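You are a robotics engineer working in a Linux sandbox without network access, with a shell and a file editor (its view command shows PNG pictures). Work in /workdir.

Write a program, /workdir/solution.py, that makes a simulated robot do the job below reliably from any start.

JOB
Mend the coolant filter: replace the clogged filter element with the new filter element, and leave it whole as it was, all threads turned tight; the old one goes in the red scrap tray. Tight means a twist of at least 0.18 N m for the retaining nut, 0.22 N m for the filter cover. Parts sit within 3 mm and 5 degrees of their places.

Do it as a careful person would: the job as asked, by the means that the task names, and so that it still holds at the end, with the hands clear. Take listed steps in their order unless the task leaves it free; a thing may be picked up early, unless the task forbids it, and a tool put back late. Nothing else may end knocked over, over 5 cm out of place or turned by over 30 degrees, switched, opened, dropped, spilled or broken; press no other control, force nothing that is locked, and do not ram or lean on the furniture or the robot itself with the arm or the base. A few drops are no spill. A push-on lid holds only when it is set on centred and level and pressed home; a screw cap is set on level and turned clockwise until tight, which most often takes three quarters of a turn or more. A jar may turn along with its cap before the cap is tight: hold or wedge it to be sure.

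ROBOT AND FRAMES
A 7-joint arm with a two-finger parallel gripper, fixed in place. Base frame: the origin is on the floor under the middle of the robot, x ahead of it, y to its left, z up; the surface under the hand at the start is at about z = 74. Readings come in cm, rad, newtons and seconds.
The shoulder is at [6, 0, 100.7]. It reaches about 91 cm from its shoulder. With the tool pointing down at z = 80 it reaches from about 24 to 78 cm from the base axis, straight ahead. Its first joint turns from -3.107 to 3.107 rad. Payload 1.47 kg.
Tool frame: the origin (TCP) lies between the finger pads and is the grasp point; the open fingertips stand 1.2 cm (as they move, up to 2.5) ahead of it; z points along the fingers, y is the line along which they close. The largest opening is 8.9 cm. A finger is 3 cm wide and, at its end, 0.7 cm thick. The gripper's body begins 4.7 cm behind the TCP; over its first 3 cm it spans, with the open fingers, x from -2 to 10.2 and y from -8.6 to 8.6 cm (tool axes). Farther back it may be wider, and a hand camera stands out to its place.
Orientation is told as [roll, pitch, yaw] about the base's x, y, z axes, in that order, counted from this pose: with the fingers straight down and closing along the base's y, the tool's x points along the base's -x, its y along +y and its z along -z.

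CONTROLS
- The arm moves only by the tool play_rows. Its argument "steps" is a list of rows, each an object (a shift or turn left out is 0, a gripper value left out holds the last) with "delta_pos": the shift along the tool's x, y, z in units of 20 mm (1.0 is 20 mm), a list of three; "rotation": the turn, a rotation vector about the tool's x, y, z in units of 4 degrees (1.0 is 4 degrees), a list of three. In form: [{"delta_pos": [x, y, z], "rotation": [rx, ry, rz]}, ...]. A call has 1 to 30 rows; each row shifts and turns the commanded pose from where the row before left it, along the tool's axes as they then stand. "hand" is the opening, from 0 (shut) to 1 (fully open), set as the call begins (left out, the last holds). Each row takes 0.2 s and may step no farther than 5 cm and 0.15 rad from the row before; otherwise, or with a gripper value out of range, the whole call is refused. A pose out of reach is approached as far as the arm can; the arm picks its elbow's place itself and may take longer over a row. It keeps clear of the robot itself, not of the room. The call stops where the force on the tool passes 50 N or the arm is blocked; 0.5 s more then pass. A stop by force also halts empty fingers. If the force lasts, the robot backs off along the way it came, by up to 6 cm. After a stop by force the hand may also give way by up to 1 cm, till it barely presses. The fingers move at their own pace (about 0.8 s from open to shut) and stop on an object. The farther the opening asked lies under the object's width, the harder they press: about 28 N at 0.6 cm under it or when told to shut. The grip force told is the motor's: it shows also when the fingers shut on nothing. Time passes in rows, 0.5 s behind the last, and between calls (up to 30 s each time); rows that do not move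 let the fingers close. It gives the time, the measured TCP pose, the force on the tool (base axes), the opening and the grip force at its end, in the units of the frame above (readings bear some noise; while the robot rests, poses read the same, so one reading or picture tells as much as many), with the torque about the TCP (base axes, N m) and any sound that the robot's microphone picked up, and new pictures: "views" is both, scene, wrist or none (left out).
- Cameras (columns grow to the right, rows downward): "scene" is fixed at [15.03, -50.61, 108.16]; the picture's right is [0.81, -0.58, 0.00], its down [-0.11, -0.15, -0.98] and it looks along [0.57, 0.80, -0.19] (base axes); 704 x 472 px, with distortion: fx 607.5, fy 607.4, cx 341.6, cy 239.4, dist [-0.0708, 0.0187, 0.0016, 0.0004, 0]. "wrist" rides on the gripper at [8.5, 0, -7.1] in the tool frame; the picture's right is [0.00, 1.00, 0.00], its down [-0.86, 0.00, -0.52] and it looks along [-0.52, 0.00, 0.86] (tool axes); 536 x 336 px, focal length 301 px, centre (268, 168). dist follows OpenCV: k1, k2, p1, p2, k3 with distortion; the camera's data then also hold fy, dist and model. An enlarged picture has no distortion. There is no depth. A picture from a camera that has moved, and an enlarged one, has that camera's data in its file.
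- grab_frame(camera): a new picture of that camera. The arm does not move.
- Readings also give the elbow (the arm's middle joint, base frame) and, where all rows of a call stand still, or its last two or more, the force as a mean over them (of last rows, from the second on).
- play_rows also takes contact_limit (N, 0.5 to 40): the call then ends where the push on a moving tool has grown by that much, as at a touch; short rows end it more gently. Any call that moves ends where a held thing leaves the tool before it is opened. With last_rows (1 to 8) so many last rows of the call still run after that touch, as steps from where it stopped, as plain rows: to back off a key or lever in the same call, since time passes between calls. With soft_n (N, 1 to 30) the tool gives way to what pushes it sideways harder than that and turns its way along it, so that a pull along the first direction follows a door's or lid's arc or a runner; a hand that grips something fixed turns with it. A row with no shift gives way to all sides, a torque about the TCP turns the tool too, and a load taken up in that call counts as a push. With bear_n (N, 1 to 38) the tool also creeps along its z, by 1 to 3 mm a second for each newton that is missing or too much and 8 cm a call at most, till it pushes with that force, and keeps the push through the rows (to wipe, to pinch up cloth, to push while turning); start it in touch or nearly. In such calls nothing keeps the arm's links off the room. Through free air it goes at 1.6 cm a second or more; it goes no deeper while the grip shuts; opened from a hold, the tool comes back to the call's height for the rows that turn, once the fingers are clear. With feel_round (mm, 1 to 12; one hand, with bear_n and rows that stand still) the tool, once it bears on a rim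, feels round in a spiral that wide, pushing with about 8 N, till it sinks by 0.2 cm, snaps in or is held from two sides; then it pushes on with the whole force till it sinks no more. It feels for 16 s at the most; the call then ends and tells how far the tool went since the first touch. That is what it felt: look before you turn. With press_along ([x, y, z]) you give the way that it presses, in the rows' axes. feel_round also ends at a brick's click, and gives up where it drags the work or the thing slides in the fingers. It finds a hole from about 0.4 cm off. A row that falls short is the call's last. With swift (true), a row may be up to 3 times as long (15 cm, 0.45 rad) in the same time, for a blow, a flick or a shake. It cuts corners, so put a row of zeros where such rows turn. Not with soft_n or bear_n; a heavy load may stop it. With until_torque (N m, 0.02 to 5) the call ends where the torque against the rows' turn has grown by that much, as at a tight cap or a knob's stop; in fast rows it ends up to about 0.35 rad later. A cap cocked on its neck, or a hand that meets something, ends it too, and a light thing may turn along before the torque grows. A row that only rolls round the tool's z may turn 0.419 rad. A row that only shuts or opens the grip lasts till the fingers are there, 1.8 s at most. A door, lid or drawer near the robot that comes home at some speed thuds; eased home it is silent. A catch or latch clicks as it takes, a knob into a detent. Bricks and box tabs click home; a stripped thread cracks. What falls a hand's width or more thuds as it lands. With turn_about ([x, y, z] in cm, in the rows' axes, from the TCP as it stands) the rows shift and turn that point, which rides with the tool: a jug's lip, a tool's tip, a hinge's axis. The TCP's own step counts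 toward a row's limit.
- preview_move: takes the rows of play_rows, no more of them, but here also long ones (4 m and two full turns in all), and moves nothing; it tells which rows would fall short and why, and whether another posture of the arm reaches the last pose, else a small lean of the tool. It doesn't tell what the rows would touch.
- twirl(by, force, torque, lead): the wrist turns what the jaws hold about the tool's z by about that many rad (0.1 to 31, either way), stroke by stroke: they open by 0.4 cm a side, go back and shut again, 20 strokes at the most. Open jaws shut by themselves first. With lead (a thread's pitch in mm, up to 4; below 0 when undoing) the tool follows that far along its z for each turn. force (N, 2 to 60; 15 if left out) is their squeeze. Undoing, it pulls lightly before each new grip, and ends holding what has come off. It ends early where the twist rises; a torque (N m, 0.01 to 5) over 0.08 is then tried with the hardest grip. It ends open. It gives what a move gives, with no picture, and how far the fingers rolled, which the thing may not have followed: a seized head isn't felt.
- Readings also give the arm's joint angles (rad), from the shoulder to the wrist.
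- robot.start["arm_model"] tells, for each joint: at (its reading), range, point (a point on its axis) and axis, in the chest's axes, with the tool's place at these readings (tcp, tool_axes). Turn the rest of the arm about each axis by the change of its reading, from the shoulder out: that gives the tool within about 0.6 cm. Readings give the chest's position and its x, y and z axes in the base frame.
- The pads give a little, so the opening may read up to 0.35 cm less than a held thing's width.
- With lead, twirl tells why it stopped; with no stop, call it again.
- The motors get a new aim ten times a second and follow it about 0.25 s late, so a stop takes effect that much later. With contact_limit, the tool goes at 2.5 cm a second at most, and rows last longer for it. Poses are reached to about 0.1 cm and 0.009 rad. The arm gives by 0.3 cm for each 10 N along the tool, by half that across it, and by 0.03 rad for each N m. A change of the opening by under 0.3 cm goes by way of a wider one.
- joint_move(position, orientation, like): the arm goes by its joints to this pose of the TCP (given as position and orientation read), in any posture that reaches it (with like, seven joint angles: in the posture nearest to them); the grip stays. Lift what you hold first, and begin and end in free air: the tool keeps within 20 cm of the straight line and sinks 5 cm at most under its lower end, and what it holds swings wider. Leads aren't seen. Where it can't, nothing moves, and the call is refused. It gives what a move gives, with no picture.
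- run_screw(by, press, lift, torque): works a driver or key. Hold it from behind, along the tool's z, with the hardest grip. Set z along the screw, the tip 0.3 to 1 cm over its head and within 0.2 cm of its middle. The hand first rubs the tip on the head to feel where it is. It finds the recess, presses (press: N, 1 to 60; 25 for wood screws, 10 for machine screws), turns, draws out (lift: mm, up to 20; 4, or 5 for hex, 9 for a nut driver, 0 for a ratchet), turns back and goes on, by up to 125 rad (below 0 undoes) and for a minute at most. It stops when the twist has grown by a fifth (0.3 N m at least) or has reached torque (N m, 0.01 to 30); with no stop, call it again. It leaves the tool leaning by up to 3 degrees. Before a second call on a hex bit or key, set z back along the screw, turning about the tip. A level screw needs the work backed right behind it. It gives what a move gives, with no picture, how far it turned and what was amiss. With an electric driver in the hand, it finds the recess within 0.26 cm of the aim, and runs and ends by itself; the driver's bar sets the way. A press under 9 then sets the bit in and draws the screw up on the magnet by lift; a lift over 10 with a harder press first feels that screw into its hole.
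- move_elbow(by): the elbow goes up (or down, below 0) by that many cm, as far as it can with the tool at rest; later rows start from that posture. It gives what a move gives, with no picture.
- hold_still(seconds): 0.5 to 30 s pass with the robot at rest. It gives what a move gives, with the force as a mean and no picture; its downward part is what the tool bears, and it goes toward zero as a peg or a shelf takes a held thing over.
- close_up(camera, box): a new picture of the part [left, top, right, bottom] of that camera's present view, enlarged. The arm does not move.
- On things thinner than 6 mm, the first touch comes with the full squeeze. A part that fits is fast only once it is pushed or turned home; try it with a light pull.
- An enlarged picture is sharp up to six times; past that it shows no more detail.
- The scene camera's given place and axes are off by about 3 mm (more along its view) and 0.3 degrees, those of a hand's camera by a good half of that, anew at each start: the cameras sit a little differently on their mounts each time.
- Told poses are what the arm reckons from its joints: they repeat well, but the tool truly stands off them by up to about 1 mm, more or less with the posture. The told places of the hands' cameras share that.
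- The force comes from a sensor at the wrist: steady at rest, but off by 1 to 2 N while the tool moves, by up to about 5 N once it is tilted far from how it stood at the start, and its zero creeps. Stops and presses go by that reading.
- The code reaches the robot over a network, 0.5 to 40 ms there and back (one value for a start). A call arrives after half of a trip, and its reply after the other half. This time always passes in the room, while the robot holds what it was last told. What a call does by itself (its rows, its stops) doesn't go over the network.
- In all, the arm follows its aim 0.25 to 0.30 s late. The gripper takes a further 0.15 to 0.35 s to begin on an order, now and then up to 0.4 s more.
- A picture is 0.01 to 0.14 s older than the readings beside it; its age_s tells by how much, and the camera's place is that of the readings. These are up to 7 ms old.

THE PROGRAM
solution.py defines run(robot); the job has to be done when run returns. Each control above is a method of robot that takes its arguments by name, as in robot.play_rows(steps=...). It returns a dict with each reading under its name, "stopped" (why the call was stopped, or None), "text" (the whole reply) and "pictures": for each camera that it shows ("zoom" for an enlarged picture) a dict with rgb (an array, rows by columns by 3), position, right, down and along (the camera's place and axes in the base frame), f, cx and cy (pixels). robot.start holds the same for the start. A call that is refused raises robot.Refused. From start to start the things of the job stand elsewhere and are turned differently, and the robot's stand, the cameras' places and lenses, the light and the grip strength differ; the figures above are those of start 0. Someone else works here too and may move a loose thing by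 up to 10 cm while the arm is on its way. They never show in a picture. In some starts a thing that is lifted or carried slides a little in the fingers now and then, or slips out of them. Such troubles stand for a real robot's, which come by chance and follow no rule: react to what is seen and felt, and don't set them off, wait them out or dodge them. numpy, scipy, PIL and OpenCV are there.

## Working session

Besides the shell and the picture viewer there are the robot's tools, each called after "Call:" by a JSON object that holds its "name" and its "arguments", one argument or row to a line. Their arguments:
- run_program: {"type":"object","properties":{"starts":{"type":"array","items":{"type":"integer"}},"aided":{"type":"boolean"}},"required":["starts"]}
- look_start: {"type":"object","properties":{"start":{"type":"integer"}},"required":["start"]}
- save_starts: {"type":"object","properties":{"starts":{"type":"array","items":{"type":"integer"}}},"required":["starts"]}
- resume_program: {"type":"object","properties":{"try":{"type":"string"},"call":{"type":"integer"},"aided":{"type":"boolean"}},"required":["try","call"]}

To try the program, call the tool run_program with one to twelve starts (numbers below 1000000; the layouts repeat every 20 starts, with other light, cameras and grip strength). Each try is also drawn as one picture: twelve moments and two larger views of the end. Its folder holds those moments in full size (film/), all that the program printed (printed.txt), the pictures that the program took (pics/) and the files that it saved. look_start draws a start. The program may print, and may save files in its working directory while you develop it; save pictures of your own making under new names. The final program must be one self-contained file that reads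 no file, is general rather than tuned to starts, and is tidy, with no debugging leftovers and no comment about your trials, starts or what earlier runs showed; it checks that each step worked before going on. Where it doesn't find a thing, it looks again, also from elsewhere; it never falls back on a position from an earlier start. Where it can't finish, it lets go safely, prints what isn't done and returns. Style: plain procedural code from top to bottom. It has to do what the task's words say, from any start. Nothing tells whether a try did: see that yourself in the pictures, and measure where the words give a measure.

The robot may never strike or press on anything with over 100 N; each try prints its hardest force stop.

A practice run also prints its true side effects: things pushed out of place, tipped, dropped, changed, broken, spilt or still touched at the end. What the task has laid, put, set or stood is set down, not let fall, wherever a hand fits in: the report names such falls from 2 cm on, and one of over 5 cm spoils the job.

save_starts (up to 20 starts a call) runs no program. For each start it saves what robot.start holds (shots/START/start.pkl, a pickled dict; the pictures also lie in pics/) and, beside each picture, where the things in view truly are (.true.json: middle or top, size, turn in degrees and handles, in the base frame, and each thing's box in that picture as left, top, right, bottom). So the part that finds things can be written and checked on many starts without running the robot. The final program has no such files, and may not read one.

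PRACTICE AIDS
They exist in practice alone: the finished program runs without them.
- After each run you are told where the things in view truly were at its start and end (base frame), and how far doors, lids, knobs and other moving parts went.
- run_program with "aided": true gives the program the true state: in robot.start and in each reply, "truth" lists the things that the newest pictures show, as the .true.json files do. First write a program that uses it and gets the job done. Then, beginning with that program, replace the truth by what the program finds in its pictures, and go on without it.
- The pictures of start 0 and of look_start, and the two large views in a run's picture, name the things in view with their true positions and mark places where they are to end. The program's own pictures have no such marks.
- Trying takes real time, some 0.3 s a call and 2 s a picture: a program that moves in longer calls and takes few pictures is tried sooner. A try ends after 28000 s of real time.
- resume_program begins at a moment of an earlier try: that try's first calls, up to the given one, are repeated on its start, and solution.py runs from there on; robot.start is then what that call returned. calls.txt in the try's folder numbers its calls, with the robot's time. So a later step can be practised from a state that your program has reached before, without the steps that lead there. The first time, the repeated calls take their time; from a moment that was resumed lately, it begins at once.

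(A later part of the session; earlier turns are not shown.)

```bash
cd /workdir; ls; ls dev; wc -l dev/main.py dev/tail.py dev/drop.py; sed -n 1,330p dev/main.py
```

```text
__pycache__
dev
pics
runs
shots
solution.py
start0
a1.py
a2.py
a3.py
col.py
data.py
dims.py
drop.py
e1.py
fk.py
lg.sh
lib.py
lib2.py
lib3.py
m.png
main.py
main_026.py
mont.py
sol_020.py
t1.py
t2.py
t3.py
t4.py
t5.py
t6.py
tail.py
vis.py
 1133 dev/main.py
   69 dev/tail.py
   27 dev/drop.py
 1229 total
"""Replaces the clogged element of the coolant filter.

All things are found with the hand's camera, by matching the outlines of their known shapes.
Lengths are in cm, angles in rad, forces in N and twists in N m.
"""
import cv2
import numpy as np
from scipy.spatial.transform import Rotation

# ---------------------------------------------------------------- the things

# Ranges of log brightness, log red/green and log blue/green, all counted from the bench's grey.
COLOURS = {
    "blue": ((-9, 9), (-9, -0.15), (0.15, 9)),
    "white": ((-0.1, 9), (-0.06, 0.1), (-0.16, 0.06)),
    "pleat": ((-1.0, 0.3), (0.0, 0.1), (-0.18, -0.07)),
    "dark": ((-9, -0.9), (-0.2, 0.5), (-0.9, 0.2)),
    "brown": ((-1.5, 0.3), (0.09, 0.25), (-0.36, -0.18)),
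    "dirt": ((-9, -0.9), (0.11, 0.4), (-0.45, -0.15)),
    "brass": ((-1.7, 9), (0.05, 0.4), (-9, -0.4)),
    "red": ((-9, 9), (0.5, 9), (-0.35, 0.3)),
    "black": ((-9, -0.4), (-0.1, 0.12), (-0.15, 0.1)),
    "paper": ((0.2, 9), (-0.06, 0.12), (-0.16, 0.06)),
    "bench": ((-0.35, 0.25), (-0.04, 0.04), (-0.04, 0.04)),
    "clear": ((-9, 9), (-9, 9), (-9, 9)),
}
COLOUR_NAMES = list(COLOURS)

# Loose parts are stacks of cylinders (from, to, radius, colour).
# grip: the TCP's height over the top; aslant: the part's middle in the tool frame in a slanting grip;
# seat: the height of its foot over the bench when fitted; thread: how far it screws down.
COVER = dict(name="filter cover", colour="blue", height=11.0, radius=2.9, grip=-1.1, aslant=(-3.6, 0, 3.1),
             seat=4.0, pitch=0.2, thread=0.6, twist=0.33,
             sections=[(0, 1.5, 2.82, "blue"), (9, 10.8, 2.88, "blue"), (10.8, 11, 2.75, "blue"),
                       (-0.01, 1.51, 2.45, "clear")])
NUT = dict(name="retaining nut", colour="brass", height=1.8, radius=1.35, grip=1.2, aslant=(-0.2, 0, 2.3),
           seat=11.2, pitch=0.125, thread=0.75, twist=0.33,
           sections=[(0, 0.28, 1.43, "brass"), (0.28, 1.8, 1.31, "brass"), (0.05, 1.75, 0.37, "dark")])
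NEW = dict(name="new element", colour="pleat", height=7.2, radius=2.0, grip=-0.8, aslant=(0, 0, 1.5), seat=4.0,
           sections=[(0, 0.5, 1.97, "white"), (0.5, 6.7, 1.94, "pleat"), (6.7, 7.2, 1.97, "white"),
                     (0.15, 7.05, 0.76, "dark")])
OLD = dict(NEW, name="clogged element", colour="dirt",
           sections=[(0, 0.5, 1.97, "brown"), (0.5, 6.7, 1.94, "dirt"), (6.7, 7.2, 1.97, "brown"),
                     (0.15, 7.05, 0.76, "dark")])
PARTS = (COVER, NUT, NEW, OLD)

# Flat things are lines of corners, at a height over the bench.
PLATE = dict(name="filter", colour="black", height=0.6,
             corners=[(7.5, -5, 0), (7.5, 5, 0), (-7.5, 5, 0), (-7.5, -5, 0), (7.5, -5, 0)])
TRAY = dict(name="scrap tray", colour="red", height=3.5,
            corners=[(8.3, -6.3, 0), (8.3, 6.3, 0), (-8.3, 6.3, 0), (-8.3, -6.3, 0), (8.3, -6.3, 0)])
LEAFLET = dict(name="leaflet", colour="paper", height=0.1,
               corners=[(-21, 8, 11.4), (-21, 0, 0), (21, 0, 0), (21, 8, 11.4)])

ROUGH_BENCH = 74.0      # measured more closely on the filter
STUD_TOP = 12.7         # over the bench
CEILING = 30.0          # over the bench; the fingers clear everything from here on
FOUND, SURE = 0.28, 0.45    # outline scores
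WRIST_LIMIT = 2.95      # of the last joint, either way
STROKE = 5.0            # of the wrist, between two grips on a thread
CAMERA_LOW, CAMERA_HIGH = np.radians(35), np.radians(-55)   # tool tilts, a quarter turn apart

UP = np.array([0.0, 0.0, 1.0])
FLAT = np.array([1.0, 1.0, 0.0])
LEVEL = np.eye(3)[:2]

state = {}      # the robot, its last reading and commanded pose, what it holds, the camera's errors
places = {}     # name -> (middle, axis) of each thing whose place is known


class Mishap(Exception):
    """A step did not go as it should."""


def unit(vectors):
    return vectors / (np.linalg.norm(vectors, axis=-1, keepdims=True) + 1e-12)


def level(angle):
    return np.array([np.cos(angle), np.sin(angle), 0.0])


def bearing(vector):
    return np.arctan2(vector[1], vector[0])


def wrap(angle):
    return (angle + np.pi) % (2 * np.pi) - np.pi


def frame_along(axis):
    return np.array([axis, np.cross(UP, axis), UP])


def above(point, height):
    """The point at this height over the bench."""
    return point * FLAT + UP * (state["bench"] + height)


def on_post(height):
    return above(state["post"], height)


def seated(part):
    return on_post(part["seat"] + part["height"] / 2), UP


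def is_on_post(centre):
    return np.linalg.norm((centre - state["post"]) * FLAT) < 1.5


# ---------------------------------------------------------------- pictures

def look():
    """A picture from the hand's camera, as colours counted from the bench's and a map of edge directions."""
    view = dict(state["robot"].grab_frame(camera="wrist")["pictures"]["wrist"])
    axes = np.array([view["right"], view["down"], view["along"]], float)
    view["position"] = np.array(view["position"], float) + state["camera"][:3] @ axes
    view["axes"] = Rotation.from_rotvec(state["camera"][3:] @ axes).apply(axes)
    light = np.log(cv2.GaussianBlur(view["rgb"].astype(np.float32), (0, 0), 0.8) + 8)
    light -= state.setdefault("cast", np.median(light[:len(light) // 2].reshape(-1, 3), axis=0))
    tone = np.dstack([light.mean(2), light[..., 0] - light[..., 1], light[..., 2] - light[..., 1]])
    grey = (np.hypot(tone[..., 1], tone[..., 2]) < 0.08) & (np.abs(tone[..., 0] + 0.1) < 0.4)
    tone[..., 0] -= np.median(tone[..., 0][grey]) if grey.any() else 0
    dx, dy = (cv2.Sobel(tone, cv2.CV_32F, *way) * np.float32([1, 2, 2]) / 8 for way in ((1, 0), (0, 1)))
    doubled = np.dstack([(dx * dx - dy * dy).sum(2), (2 * dx * dy).sum(2)])
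    peak = cv2.dilate(np.linalg.norm(doubled, axis=2), np.ones((5, 5), np.uint8))
    view.update(tone=tone, colours={}, edges={0: doubled / (peak + 0.0005)[..., None]})
    return view


def colour(view, name):
    """How well each pixel has this colour, from 0 to 1."""
    if name not in view["colours"]:
        low, high = np.float32(COLOURS[name]).T
        off = np.maximum(low - view["tone"], view["tone"] - high) / np.float32([0.3, 0.07, 0.07])
        likeness = np.clip(1 - off, 0, 1).prod(2)
        if name == "brass":
            glare = (view["tone"][..., 0] > 0.55) | (view["rgb"].max(2) > 245)
            likeness = np.maximum(likeness, 0.7 * glare)
        view["colours"][name] = likeness.astype(np.float32)
    return view["colours"][name]


def project(view, points):
    seen = (points - view["position"]) @ view["axes"].T
    return seen[..., :2] / np.maximum(seen[..., 2:], 0.1) * view["f"] + (view["cx"], view["cy"])


def on_plane(view, pixels, z):
    rays = view["axes"][2] + (pixels - (view["cx"], view["cy"])) / view["f"] @ view["axes"][:2]
    return view["position"] + rays * (z - view["position"][2]) / np.minimum(rays[..., 2:], -0.05)


def sample(image, pixels):
    return cv2.remap(image, pixels.astype(np.float32), None, cv2.INTER_LINEAR)


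# ---------------------------------------------------------------- outlines

def colours_hit(part, eye, rays):
    """The colour that each ray meets first on the part (-1: none), in the part's own frame."""
    nearest, found = np.full(len(rays), np.inf), np.full(len(rays), -1)
    a, b = (rays[:, :2] ** 2).sum(1) + 1e-9, rays[:, :2] @ eye[:2]
    for z0, z1, radius, name in part["sections"]:
        square = b * b - a * (eye[:2] @ eye[:2] - radius ** 2)
        root = np.sqrt(np.maximum(square, 0))
        ends = (np.array([[z0], [z1]]) - eye[2]) / (rays[:, 2] + 1e-9)
        enter = np.maximum(ends.min(0), (-b - root) / a)
        leave = np.minimum(ends.max(0), (root - b) / a)
        sunk = 0.5 if name == "dark" else 0     # a bore shows through its chamfer
        hit = (square > 0) & (enter < leave) & (enter - sunk < nearest)
        nearest[hit], found[hit] = enter[hit], COLOUR_NAMES.index(name)
    return found


def outline(view, thing, centre, axis):
    """The thing's visible edges: points (from its middle), steps along them and the colours on both sides."""
    points, steps = [], []
    if "corners" in thing:
        corners = np.array(thing["corners"]) @ frame_along(axis)
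        for a, b in zip(corners, corners[1:]):
            points += list(np.linspace(a, b, 22)[1:-1])
            steps += [(b - a) / 21] * 20
        return np.array(points), np.array(steps), np.tile([COLOUR_NAMES.index(thing["colour"]), -1], (len(points), 1))
    sight = view["position"] - centre
    across = sight - (sight @ axis) * axis + 1e-6
    frame = np.array([unit(across), np.cross(axis, unit(across)), axis])
    eye = frame @ sight + UP * thing["height"] / 2
    for z0, z1, radius, name in thing["sections"]:
        angles, gap = np.linspace(0, 2 * np.pi, 12 + 2 * int(7 * radius), endpoint=False, retstep=True)
        rim = radius * np.stack([np.cos(angles), np.sin(angles), 0 * angles], 1)
        points += [rim + UP * z0, rim + UP * z1]
        steps += [np.cross(UP, rim) * gap * (2 if name == "dark" else 1)] * 2
        count = int(np.ceil((z1 - z0) / 0.4))
        line = np.outer(z0 + (z1 - z0) * (np.arange(count) + 0.5) / count, UP)
        flank = np.arccos(min(1, radius / eye[0]))
        points += [line + radius * level(flank), line + radius * level(-flank)]
        steps += [np.tile(UP * (z1 - z0) / count, (count, 1))] * 2
    points, steps = np.concatenate(points), np.concatenate(steps)
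    normals = unit(np.cross(steps, points - eye))
    probe = 2.5 * np.linalg.norm(sight) / view["f"]
    rays = np.concatenate([points + side * normals - eye for side in (0.015, -0.015, probe, -probe)])
    seen = colours_hit(thing, eye, unit(rays)).reshape(4, -1).T
    keep = (seen[:, 0] != seen[:, 1]) & (seen[:, 2] != seen[:, 3]) & (seen[:, :2] != COLOUR_NAMES.index("clear")).all(1)
    return (points[keep] - UP * thing["height"] / 2) @ frame, steps[keep] @ frame, seen[keep, 2:]


def match(view, points, steps, sides, blur):
    """For each row of outline points, the share that lies on edges of the right direction and colours."""
    if not len(steps):
        return np.zeros(len(points))
    if blur not in view["edges"]:
        view["edges"][blur] = cv2.GaussianBlur(view["edges"][0], (0, 0), blur) * float(np.hypot(1, blur / 1.1))
    pixels = project(view, points).astype(np.float32)
    middle = points.mean(0)
    ways = project(view, middle + steps / 2) - project(view, middle - steps / 2)
    lengths = np.linalg.norm(ways, axis=1)
    normals = np.float32(unit(ways)[:, ::-1] * (1, -1))
    edges = sample(view["edges"][blur], pixels)
    scores = edges[..., 0] * (normals[:, 0] ** 2 - normals[:, 1] ** 2) + edges[..., 1] * 2 * normals.prod(1)
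    scores = np.minimum(scores, 1)
    for side, sign in ((0, 1), (1, -1)):
        for index in set(sides[:, side]) - {-1}:
            chosen = sides[:, side] == index
            beside = pixels[:, chosen] + sign * (2.5 + 0.2 * blur) * normals[chosen]
            scores[:, chosen] *= 0.1 + 0.9 * sample(colour(view, COLOUR_NAMES[index]), beside)
    return scores @ lengths / (lengths.sum() + 1e-9)


def refine(view, thing, centre, axis, shifts, turns=(), spread=1.0):
    """The best (score, middle, axis) nearby. The thing may move along the shifts and turn about the turns."""
    random = np.random.default_rng(0)
    shifts, turns = np.reshape(shifts, (-1, 3)), np.reshape(turns, (-1, 3))
    freedoms = len(shifts) + len(turns)
    pixel = np.linalg.norm(centre - view["position"]) / view["f"]
    while spread > 0.3 * pixel:
        points, steps, sides = outline(view, thing, centre, axis)
        draws = random.uniform(-spread, spread, (300, freedoms))
        draws[0] = 0
        centres = centre + draws[:, :len(shifts)] @ shifts
        rotations = Rotation.from_rotvec(draws[:, len(shifts):] @ turns).as_matrix()
        blur = 3 if spread > 7 * pixel else 1.5 if spread > 2 * pixel else 0.7
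        best = match(view, centres[:, None] + points @ rotations.transpose(0, 2, 1), steps, sides, blur).argmax()
        centre, axis = centres[best], rotations[best] @ axis
        spread *= 0.6 if freedoms < 4 else 0.8
    points, steps, sides = outline(view, thing, centre, axis)
    return float(match(view, (centre + points)[None], steps, sides, 1.5)[0]), centre, axis


def best_of(fits):
    return max(fits, key=lambda fit: fit[0], default=(0.0, None, None))


def search(view, thing, stances):
    """The likeliest fits all over the picture, for stances given as (height over the bench, axis)."""
    rows, columns = view["rgb"].shape[:2]
    present = colour(view, thing["colour"])
    tile = np.mgrid[0:48:4, 0:48:4].reshape(2, -1).T
    guesses = []
    for top in range(0, rows, 48):
        for left in range(0, columns, 48):
            if present[max(0, top - 16):top + 64, max(0, left - 16):left + 64].sum() < 60:
                continue
            for height, axis in stances:
                centres = on_plane(view, tile + (left, top), state["bench"] + height)
                points, steps, sides = outline(view, thing, centres.mean(0), axis)
                scores = match(view, centres[:, None] + points, steps, sides, 3)
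                guesses.append((scores.max(), centres[scores.argmax()], axis))
    fits = []
    for _, centre, axis in sorted(guesses, key=lambda guess: -guess[0]):
        if len(fits) == 8:
            break
        if "corners" in thing or not is_hidden(view, thing, centre):
            fits.append(refine(view, thing, centre, axis, LEVEL, UP * (0.1 if "corners" in thing else 0.25), 0.8))
    return fits


# ---------------------------------------------------------------- what stands on the bench

def solids(skip):
    """The known things but one, as boxes: (middle, axes, half sizes, radius around their third axis)."""
    boxes = []
    if PLATE["name"] in places:
        axes = frame_along(places[PLATE["name"]][1])
        boxes += [(on_post(0), axes, (7.5, 5, 0.6), 0),         # plate
                  (on_post(0), axes, (4.7, 3.6, 4.0), 0),       # block
                  (on_post(0), axes, (8.2, 1.1, 3.4), 0),       # fittings
                  (on_post(0), axes, (0, 0, 5.2), 2.6),         # neck
                  (on_post(0), axes, (0, 0, STUD_TOP), 0.7)]    # post
    if TRAY["name"] in places:
        centre, axis = places[TRAY["name"]]
        axes = frame_along(axis)
        for side in (1, -1):
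            boxes += [(above(centre + side * 8.1 * axes[0], 0), axes, (0.3, 6.3, 3.5), 0),
                      (above(centre + side * 6.1 * axes[1], 0), axes, (8.3, 0.3, 3.5), 0)]
    if LEAFLET["name"] in places:
        centre, axis = places[LEAFLET["name"]]
        slope = unit(np.array([0, 8, 11.4]) @ frame_along(axis))
        face = np.cross(axis, slope)
        boxes.append((centre + 16 * slope - 4 * face, np.array([axis, slope, face]), (21.5, 16.5, 4.2), 0))
    for part in PARTS:
        if part is not skip and part["name"] in places:
            centre, axis = places[part["name"]]
            across = unit(np.cross(axis, (0.6, 0.7, 0.4)))
            axes = np.array([across, np.cross(axis, across), axis])
            boxes.append((centre, axes, (0, 0, part["height"] / 2), part["radius"]))
    return boxes


def distance(points, skip=None):
    """From each point to the nearest known thing; below zero inside of one."""
    nearest = np.full(points.shape[:-1], 99.0)
    for centre, axes, half, radius in solids(skip):
        out = np.abs((points - centre) @ axes.T) - half
        side = np.linalg.norm(np.maximum(out[..., :2], 0), axis=-1) + np.minimum(out[..., :2].max(-1), 0) - radius
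        outside = np.hypot(np.maximum(side, 0), np.maximum(out[..., 2], 0))
        nearest = np.minimum(nearest, outside + np.minimum(np.maximum(side, out[..., 2]), 0))
    return nearest


def is_hidden(view, part, centre):
    sight = centre + np.outer(np.arange(0, 36, 0.6), unit(view["position"] - centre))
    return distance(sight, part).min() < 0


def is_over(thing, point, margin=0.0):
    if thing["name"] not in places:
        return False
    centre, axis = places[thing["name"]]
```

```bash
cd /workdir; sed -n 330,740p dev/main.py
```

```text
    centre, axis = places[thing["name"]]
    return np.all(np.abs(frame_along(axis)[:2] @ (point - centre)) < np.abs(thing["corners"][0][:2]) - margin)


def resting(part, point, axis):
    """The middle of a part that stands or lies at this point."""
    floor = 0.4 if is_over(TRAY, point) else 0.6 if is_over(PLATE, point) else 0
    return above(point, floor + (part["height"] / 2 if abs(axis[2]) > 0.7 else part["radius"]))


def map_bench(views):
    """Spots around the filter, each with the room to the nearest place not seen to be bare bench."""
    offsets = np.arange(-45.0, 46.0)
    grid = on_post(0) + np.stack(np.meshgrid(offsets, offsets, [0.0]), -1)[:, :, 0]
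    bare = np.zeros(grid.shape[:2], bool)
    for view in views:
        rough = cv2.dilate(np.linalg.norm(view["edges"][0], axis=2), np.ones((7, 7), np.uint8))
        bare |= sample(colour(view, "bench") * (rough < 0.6), project(view, grid)) > 0.5
    bare |= distance(grid) < 3
    room = cv2.distanceTransform(np.pad(cv2.medianBlur(np.uint8(bare), 3), 1), cv2.DIST_L2, 5)[1:-1, 1:-1]
    spots, room = grid[::2, ::2].reshape(-1, 3), room[::2, ::2].ravel()
    reach = np.linalg.norm((spots - state["shoulder"]) * FLAT, axis=1)
    keep = (room > 3) & (reach > 32) & (reach < 62) & (np.linalg.norm(spots - on_post(0), axis=1) < 30)
    if not keep.any():
        raise Mishap("no bare bench to put things on")
    state["spots"], state["room"] = spots[keep], room[keep]


def free_spot():
    """A bare spot near the filter with room for the hand on all sides, and not toward the bench's front edge."""
    spots = state["spots"]
    room = np.minimum(state["room"], np.minimum(distance(spots + UP), distance(spots + UP * 8) - 2))
    away = spots - on_post(0)
    forward = np.maximum(-away @ state["rearward"] - 5, 0)
    return spots[np.argmax(np.minimum(room, 9) - 0.2 * np.linalg.norm(away, axis=1) - 0.3 * forward)]


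# ---------------------------------------------------------------- the arm

def tool_axes(facing, tilt=0.0):
    """The tool's axes as columns. Its camera side faces this bearing; a tilt above zero lowers the camera."""
    x = level(facing) * np.cos(tilt) - UP * np.sin(tilt)
    z = -level(facing) * np.sin(tilt) - UP * np.cos(tilt)
    return np.array([x, np.cross(z, x), z]).T


def measured():
    reading = state["reading"]
    axes = Rotation.from_euler("xyz", reading["orientation"]).as_matrix() @ tool_axes(np.pi)
    return np.array(reading["position"], float), axes


def heading():
    return np.arctan2(state["axes"][0, 1], -state["axes"][1, 1])


def wrist_at(facing, point):
    """The last joint's angle when the tool faces this way at this point, with the elbow upright."""
    return wrap(bearing(point - state["shoulder"]) - facing)


def facing_for(wrist, point):
    """The way that the tool faces at this point when the last joint stands at this angle."""
    return wrap(bearing(point - state["shoulder"]) - wrist)


def present_wrist():
    joint = state["reading"]["joint angles"][6]
    return joint + wrap(wrist_at(heading(), state["position"]) - joint)


def within_reach(point):
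    """The point, or the nearest one at its height that the downward tool reaches."""
    out = point - state["shoulder"]
    farthest = 7.6 + np.sqrt(64.4 ** 2 - (out[2] + 24.7) ** 2)
    return state["shoulder"] + UP * out[2] + unit(out * FLAT) * np.clip(np.linalg.norm(out[:2]), 24, farthest)


def fingertips(opening):
    """How far they stand ahead of the TCP."""
    return 2.6 - 0.017 * opening ** 2


def gaps(points, axes, opening, skip=None):
    """Distances from balls that fill the hand and its load to the known things, for each TCP point."""
    half = opening / 2
    balls = [(0, 0, z, 4.8) for z in (-11, -18, -26)]
    balls += [(x, y, -7, 2.3) for x in (0, 4, 8) for y in (-3, 0, 3)]
    for side in (1, -1):
        balls += [(x, side * (half + 0.4), fingertips(opening) - 0.6, 0.6) for x in (-0.9, 0, 0.9)]
        balls += [(x, side * (half + y), z, r) for x in (-0.6, 0.6) for y, z, r in ((0.7, 0, 0.9), (1.1, -2.2, 1.2))]
        balls.append((0, side * (half + 2.2), -5, 2))
    held = state["held"]
    if held:
        reach = (held["part"]["height"] - held["part"]["radius"]) / 2
        balls += [(*(held["centre"] + k * reach * held["axis"]), held["part"]["radius"]) for k in (-1, 0, 1)]
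    balls = np.array(balls)
    return distance(points[..., None, :] + balls[:, :3] @ axes.T, skip) - balls[:, 3]


def crowding(points, axes, opening, skip=None):
    return (np.maximum(1.5 - gaps(points, axes, opening, skip), 0) ** 2).sum(-1)


def rows_to(poses):
    """Rows that lead through these poses, rounded as the robot rounds them, and the pose at their end."""
    rows, position, axes = [], state["position"], state["axes"]
    for next_position, next_axes in poses:
        shift = np.round(axes.T @ (next_position - position), 2)
        turn = np.round(Rotation.from_matrix(axes.T @ next_axes).as_rotvec(), 3)
        rows.append({"delta_pos": (shift / 2).tolist(), "rotation": (np.degrees(turn) / 4).tolist()})
        position, axes = position + axes @ shift, axes @ Rotation.from_rotvec(turn).as_matrix()
    return rows, position, axes


def review(reading, position, axes, options=()):
    """Takes in the reply to a move that aimed at this pose. Notices a slipped load and a blocked arm."""
    state["reading"] = reading
    reached, reached_axes = measured()
    short = np.linalg.norm(reached - position) > 0.8 or Rotation.from_matrix(axes.T @ reached_axes).magnitude() > 0.1
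    yielded = reading["stopped"] or "soft_n" in options or "bear_n" in options
    state["position"], state["axes"] = (reached, reached_axes) if yielded or short else (position, axes)
    held = state["held"]
    if held and (reading["opening"] < held["width"] - 0.9 or "left the tool" in (reading["stopped"] or "")):
        state["held"] = None
        raise Mishap(f"the {held['part']['name']} slipped out of the fingers")
    guarded = {"contact_limit", "until_torque", "bear_n"} & set(options)
    if (short and not yielded) or (reading["stopped"] and not guarded):
        raise Mishap("the arm was held up")


def play(poses, **options):
    """Runs through the poses and tells whether that was stopped early."""
    rows, position, axes = rows_to(poses)
    review(state["robot"].play_rows(steps=rows or [{}], **options), position, axes, options)
    return bool(state["reading"]["stopped"])


def follow(poses, **options):
    return any(play(poses[first:first + 30], **options) for first in range(0, len(poses), 30))


def move(target=None, turn=0.0, tilt=None, step=3.0, rate=0.4, **options):
    """Goes straight to the target, turning about the vertical and tilting on the way."""
    start, facing, old_tilt = state["position"], heading(), state["tilt"]
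    target = start if target is None else target
    tilt = old_tilt if tilt is None else tilt
    length = np.linalg.norm(target - start)
    askew = Rotation.from_matrix(state["axes"].T @ tool_axes(facing, old_tilt)).magnitude() > 0.002
    if tilt or old_tilt or length > 0.08 * abs(turn):
        rate = 0.13
    elif askew:
        play([(start, tool_axes(facing))])
    count = int(max(1, np.ceil(length / step), np.ceil(np.hypot(turn, tilt - old_tilt) / rate)))
    poses = [(start + (target - start) * k, tool_axes(facing + turn * k, old_tilt + (tilt - old_tilt) * k))
             for k in np.linspace(0, 1, count + 1)[1:]]
    if not tilt and not old_tilt:
        poses = [(within_reach(position), axes) for position, axes in poses]
    try:
        return follow(poses, **options)
    finally:
        lean = np.arctan2(-state["axes"][2, 0], -state["axes"][2, 2])
        state["tilt"] = tilt if abs(lean - tilt) < 0.1 else lean


def rise(height, **options):
    return move(state["position"] + UP * height, **options)


def set_hand(opening):
    play([], hand=min(1.0, opening / 8.9))


def wind_wrist(angle):
    move(turn=state["reading"]["joint angles"][6] - angle)


def take_posture(point, wrist):
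    """Goes to the point by the joints. This sets the elbow upright, which wanders sideways as the wrist rolls."""
    facing = facing_for(wrist, point)
    like = [bearing(point - state["shoulder"]), -0.4, 0, 2.0, 0, 1.5, wrist]
    review(state["robot"].joint_move(position=point.tolist(), orientation=[0, 0, wrap(facing - np.pi)], like=like),
           point, tool_axes(facing))


def clear_height(point, facing, lowest):
    """The least z, from the lowest on, above which the hand and its load meet nothing at this point."""
    heights = np.arange(lowest, max(lowest, state["bench"] + CEILING) + 0.25, 0.5)
    clear = gaps(point * FLAT + np.outer(heights, UP), tool_axes(facing), state["reading"]["opening"]).min(1) > 1.2
    return heights[np.flatnonzero(~clear).max(initial=-1) + 1:].min(initial=heights[-1])


def turn_hand(wrist, lowest):
    """Rises as far as is needed to turn freely, and brings the last joint to this angle."""
    start, swivel = state["position"], abs(state["reading"]["joint angles"][2])
    facings = heading() + np.linspace(0, present_wrist() - wrist, 16)
    sag = 2.5 * swivel
    lift = max(clear_height(start, facing, lowest) for facing in facings) + sag - start[2]
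    if lift > 0:
        rise(lift)
    take_posture(state["position"], wrist)


def travel(target, facing):
    """Goes to the target over the things in the way. A load is carried low, so that a slip does little harm."""
    held, wrist = state["held"], wrist_at(facing, target)
    lowest = min(target[2], state["position"][2]) if held else target[2]
    if abs(present_wrist() - wrist) > 0.4 or abs(state["reading"]["joint angles"][2]) > (1.0 if held else 0.4):
        turn_hand(wrist, lowest)
    start, first = state["position"], heading()
    turn = wrap(facing - first)
    length = np.linalg.norm((target - start) * FLAT)
    shares = np.linspace(0, 1, int(length + 8 * abs(turn)) + 2)
    way = (start + np.outer(shares, target - start)) * FLAT
    heights = np.array([clear_height(point, first + turn * k, lowest) for point, k in zip(way, shares)])
    if not held:
        heights[:] = heights.max()
    heights[0], heights[-1] = max(heights[0], start[2]), max(heights[-1], target[2])
    heights = (heights - 2 * length * np.abs(shares[:, None] - shares)).max(1)     # no steeper than 2 in 1
    corners = np.vstack([start, way + np.outer(heights, UP), target])
    corners = np.column_stack([corners, first + turn * np.r_[0, shares, 1]])
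    legs = np.diff(corners, axis=0)
    rows = np.r_[0, np.cumsum(np.maximum(np.linalg.norm(legs[:, :3], axis=1) / 2.4, np.abs(legs[:, 3]) / 0.13))]
    marks = np.linspace(0, rows[-1], int(rows[-1]) + 2)[1:]
    poses = np.array([np.interp(marks, rows, column) for column in corners.T]).T
    follow([(within_reach(pose[:3]), tool_axes(pose[3])) for pose in poses])


def best_facing(point, opening):
    """The facing that leaves the hand most room at this point and turns the wrist little."""
    wrists = np.r_[np.clip(present_wrist(), -2.65, 2.65), np.arange(-2.6, 2.65, 0.1)]
    costs = [crowding(point, tool_axes(facing_for(wrist, point)), opening) for wrist in wrists]
    return facing_for(wrists[np.argmin(costs + 0.3 * np.abs(wrists - wrists[0]))], point)


def feel_top(expected):
    """Feels, with nearly shut fingers, how high over the bench the topmost part on the post ends."""
    opening = 1.6
    move(on_post(max(expected, STUD_TOP) + fingertips(opening) + 1.5))
    set_hand(opening)
    touched = move(on_post(expected + fingertips(opening) - 1.2), step=0.1, contact_limit=2)
    top = state["position"][2] - fingertips(opening) - state["bench"]
    move(on_post(max(expected, STUD_TOP) + 6))
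    if not touched:
        raise Mishap("nothing to feel on the filter")
    return top


# ---------------------------------------------------------------- finding things

def is_two_ended(part):
    return "thread" in part


def stances(thing):
    if "corners" in thing:
        return [(thing["height"], level(angle)) for angle in np.arange(0, np.pi, 0.2)]
    signs = (1, -1) if is_two_ended(thing) else (1,)
    return ([(thing["height"] / 2, sign * UP) for sign in signs]
            + [(thing["radius"], sign * level(angle)) for sign in signs for angle in np.arange(0, np.pi, np.pi / 10)])


def fit_near(view, part, centre, axis):
    """The part's best fit near this pose: at rest either way round or, if clearly better, leaning."""
    if is_on_post(centre):
        return fit_on_post(view, part)
    plain = UP * np.sign(axis[2]) if abs(axis[2]) > 0.7 else unit(axis * FLAT)
    rest = on_plane(view, project(view, centre), resting(part, centre, plain)[2])
    fits = [refine(view, part, rest, plain, LEVEL, UP * 0.25)]
    if is_two_ended(part):
        score, *pose = refine(view, part, fits[0][1], -fits[0][2], LEVEL, UP * 0.25, 0.4)
        fits.append((score - 0.04, *pose))
    score, *pose = refine(view, part, centre, axis, np.eye(3), np.eye(3) * 0.6 / part["height"] ** 0.5)
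    return best_of(fits + [(score - 0.12, *pose)])


def fit_on_post(view, part):
    """The part's best fit on the filter, seated or higher up."""
    score, centre, _ = best_of(refine(view, part, seated(part)[0] + UP * lift, UP, np.eye(3) * (0.4, 0.4, 1))
                               for lift in (0, 1.2))
    upright = score, centre * UP + state["post"], UP
    score, *pose = refine(view, part, centre, UP, np.eye(3), LEVEL * 0.6 / part["height"] ** 0.5)
    return best_of([upright, (score - 0.15, *pose)])


def spot(view, thing):
    """Notes where the picture shows the thing, or forgets its place. Tells whether it was seen."""
    known = places.pop(thing["name"], None)
    if "corners" in thing:
        fit = best_of(search(view, thing, stances(thing)))
    else:
        fit = fit_near(view, thing, *known) if known else (0.0, None, None)
        if known and np.linalg.norm(fit[1] - known[0]) < 0.5:
            fit = (fit[0] + 0.06, *fit[1:])     # what has stayed put may be half hidden by the fingers
        if fit[0] < SURE:
            found = best_of(search(view, thing, stances(thing)))
            if found[0] > fit[0] + 0.05:
                fit = best_of([found, fit_near(view, thing, *found[1:])])
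            fit = best_of([fit, fit_on_post(view, thing)])
    if fit[0] > FOUND:
        places[thing["name"]] = fit[1:]
    return fit[0] > FOUND


def find(thing):
    """Looks from all sides, first around the hand, then around the filter."""
    if not state["held"]:
        set_hand(8.9)
    post, aside = state["post"], 30 * np.cross(state["rearward"], UP)
    for near, offset in ((state["position"], 8), (post, 0), (post, 18), (post + aside, 0), (post - aside, 0)):
        for wrist in np.array([2.4, 0.8, -0.8, -2.4]) * np.copysign(1, state["reading"]["joint angles"][6]):
            point = within_reach(above(near + offset * level(facing_for(wrist, near)), CEILING))
            travel(point, facing_for(wrist, point))
            if spot(look(), thing):
                return
    raise Mishap(f"the {thing['name']} is nowhere to be seen")


def find_filter():
    """Looks over the bench until the filter's cover is seen. Returns that picture and the cover's middle."""
    for angle, side in ((0, 1), (-0.7, 1), (0.7, -1), (0, -1), (-1.3, 1), (1.3, -1)):
        take_posture(above(state["shoulder"] + 36 * level(angle), CEILING + 8), 2.6 * side)
        view = look()
        middle = COVER["seat"] + COVER["height"] / 2
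        score, centre, _ = best_of(search(view, COVER, [(middle + off, UP) for off in (-3, 0, 3)]))
        if score > FOUND:
            score, centre, _ = refine(view, COVER, centre, UP, [*LEVEL, 2 * unit(centre - view["position"])])
        if score > SURE:
            return view, centre
    raise Mishap("the filter is nowhere to be seen")


def calibrate(sightings):
    """From several sightings of the seated cover: the post's place and the errors of the camera's mount."""
    rows, values = [np.eye(6, 8) / np.array([[0.2, 0.2, 0.35, 0.005, 0.005, 0.005]]).T], [np.zeros(6)]
    for view, centre in sightings:
        ray = centre - view["position"]
        weight = (np.eye(3) - 0.7 * np.outer(unit(ray), unit(ray))) / (0.02 + 0.001 * np.linalg.norm(ray))
        rows.append(weight @ np.hstack([-view["axes"].T, -np.cross(view["axes"], ray).T, LEVEL.T]))
        values.append(weight @ (centre - seated(COVER)[0] * UP))
    solution = np.linalg.lstsq(np.vstack(rows), np.concatenate(values), rcond=None)[0]
    state["camera"], state["post"] = solution[:6], solution[6:] @ LEVEL


def survey():
    """Finds the filter, measures the bench's height and the camera's errors, and notes all other things."""
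    places.clear()
    state["camera"] = np.zeros(6)
    set_hand(8.9)
    view, centre = find_filter()
    state["post"] = centre * FLAT
    state["bench"] = centre[2] - COVER["seat"] - COVER["height"] / 2
    side = np.sign(state["reading"]["joint angles"][6])
    views, sightings = [view], []
    for height, wrist in ((CEILING, 2.4), (CEILING, 0.8), (CEILING, -0.8), (CEILING, -2.4),
                          (20, -2.2), (20, 0), (20, 2.2)):
        point = within_reach(on_post(height))
        travel(point, facing_for(side * wrist, point))
        views.append(look())
        score, centre, _ = refine(views[-1], COVER, *seated(COVER), np.eye(3), spread=1.5)
        if score > SURE:
            sightings.append((views[-1], centre))
            state["post"] = np.mean([centre for _, centre in sightings], axis=0) * FLAT
            state["bench"] += (centre[2] - seated(COVER)[0][2]) / len(sightings)
    if len(sightings) < 4:
        raise Mishap("the filter cannot be made out well enough")
    top = COVER["seat"] + COVER["height"]
    state["bench"] += feel_top(top) - top
    calibrate(sightings)

    angles = np.arange(0, np.pi, 0.26)
    plate = best_of(refine(view, PLATE, on_post(PLATE["height"]), level(angle), LEVEL * 0.5, UP * 0.15)
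                    for view in views[:3] for angle in angles)
    places[PLATE["name"]] = on_post(PLATE["height"]), plate[2]
    for part in (COVER, NUT, OLD):
        places[part["name"]] = seated(part)
    front = bearing(plate[2] * np.sign(np.cross(plate[2], state["post"])[2]))
    state["rearward"] = level(front + np.pi / 2)
    leaning = [(LEAFLET["height"], level(front + angle)) for angle in np.arange(-0.49, 0.5, 0.07)]
    for thing, poses in ((LEAFLET, leaning), (TRAY, stances(TRAY)), (NEW, stances(NEW)[:1])):
        score, *pose = best_of(fit for view in views[:5] for fit in search(view, thing, poses))
        if score > 0.38:
            places[thing["name"]] = tuple(pose)
    for thing in (TRAY, NEW):
        if thing["name"] not in places:
            find(thing)
    map_bench(views[:5])


# ---------------------------------------------------------------- picking up and setting down

def close_on(part, width):
    """Shuts the fingers and tells whether they are as far apart as the part is wide."""
    set_hand(0)
    return abs(state["reading"]["opening"] - width) < 0.5


def hold(part):
    """Notes that the part is now in the hand, and how."""
    centre, axis = places.pop(part["name"])
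    position, axes = measured()
    state["held"] = dict(part=part, width=state["reading"]["opening"], axis=axes.T @ axis,
                         centre=axes.T @ (centre - position) * (1, 0, 1))


def grip_point(part, shift=0.0):
    """Where the TCP goes for a grip from above, and how high the part's top is. A lying part is taken at a shift."""
    centre, axis = places[part["name"]]
    if abs(axis[2]) > 0.7:
        top = centre + axis * np.sign(axis[2]) * part["height"] / 2
        return top + UP * part["grip"], top[2]
```

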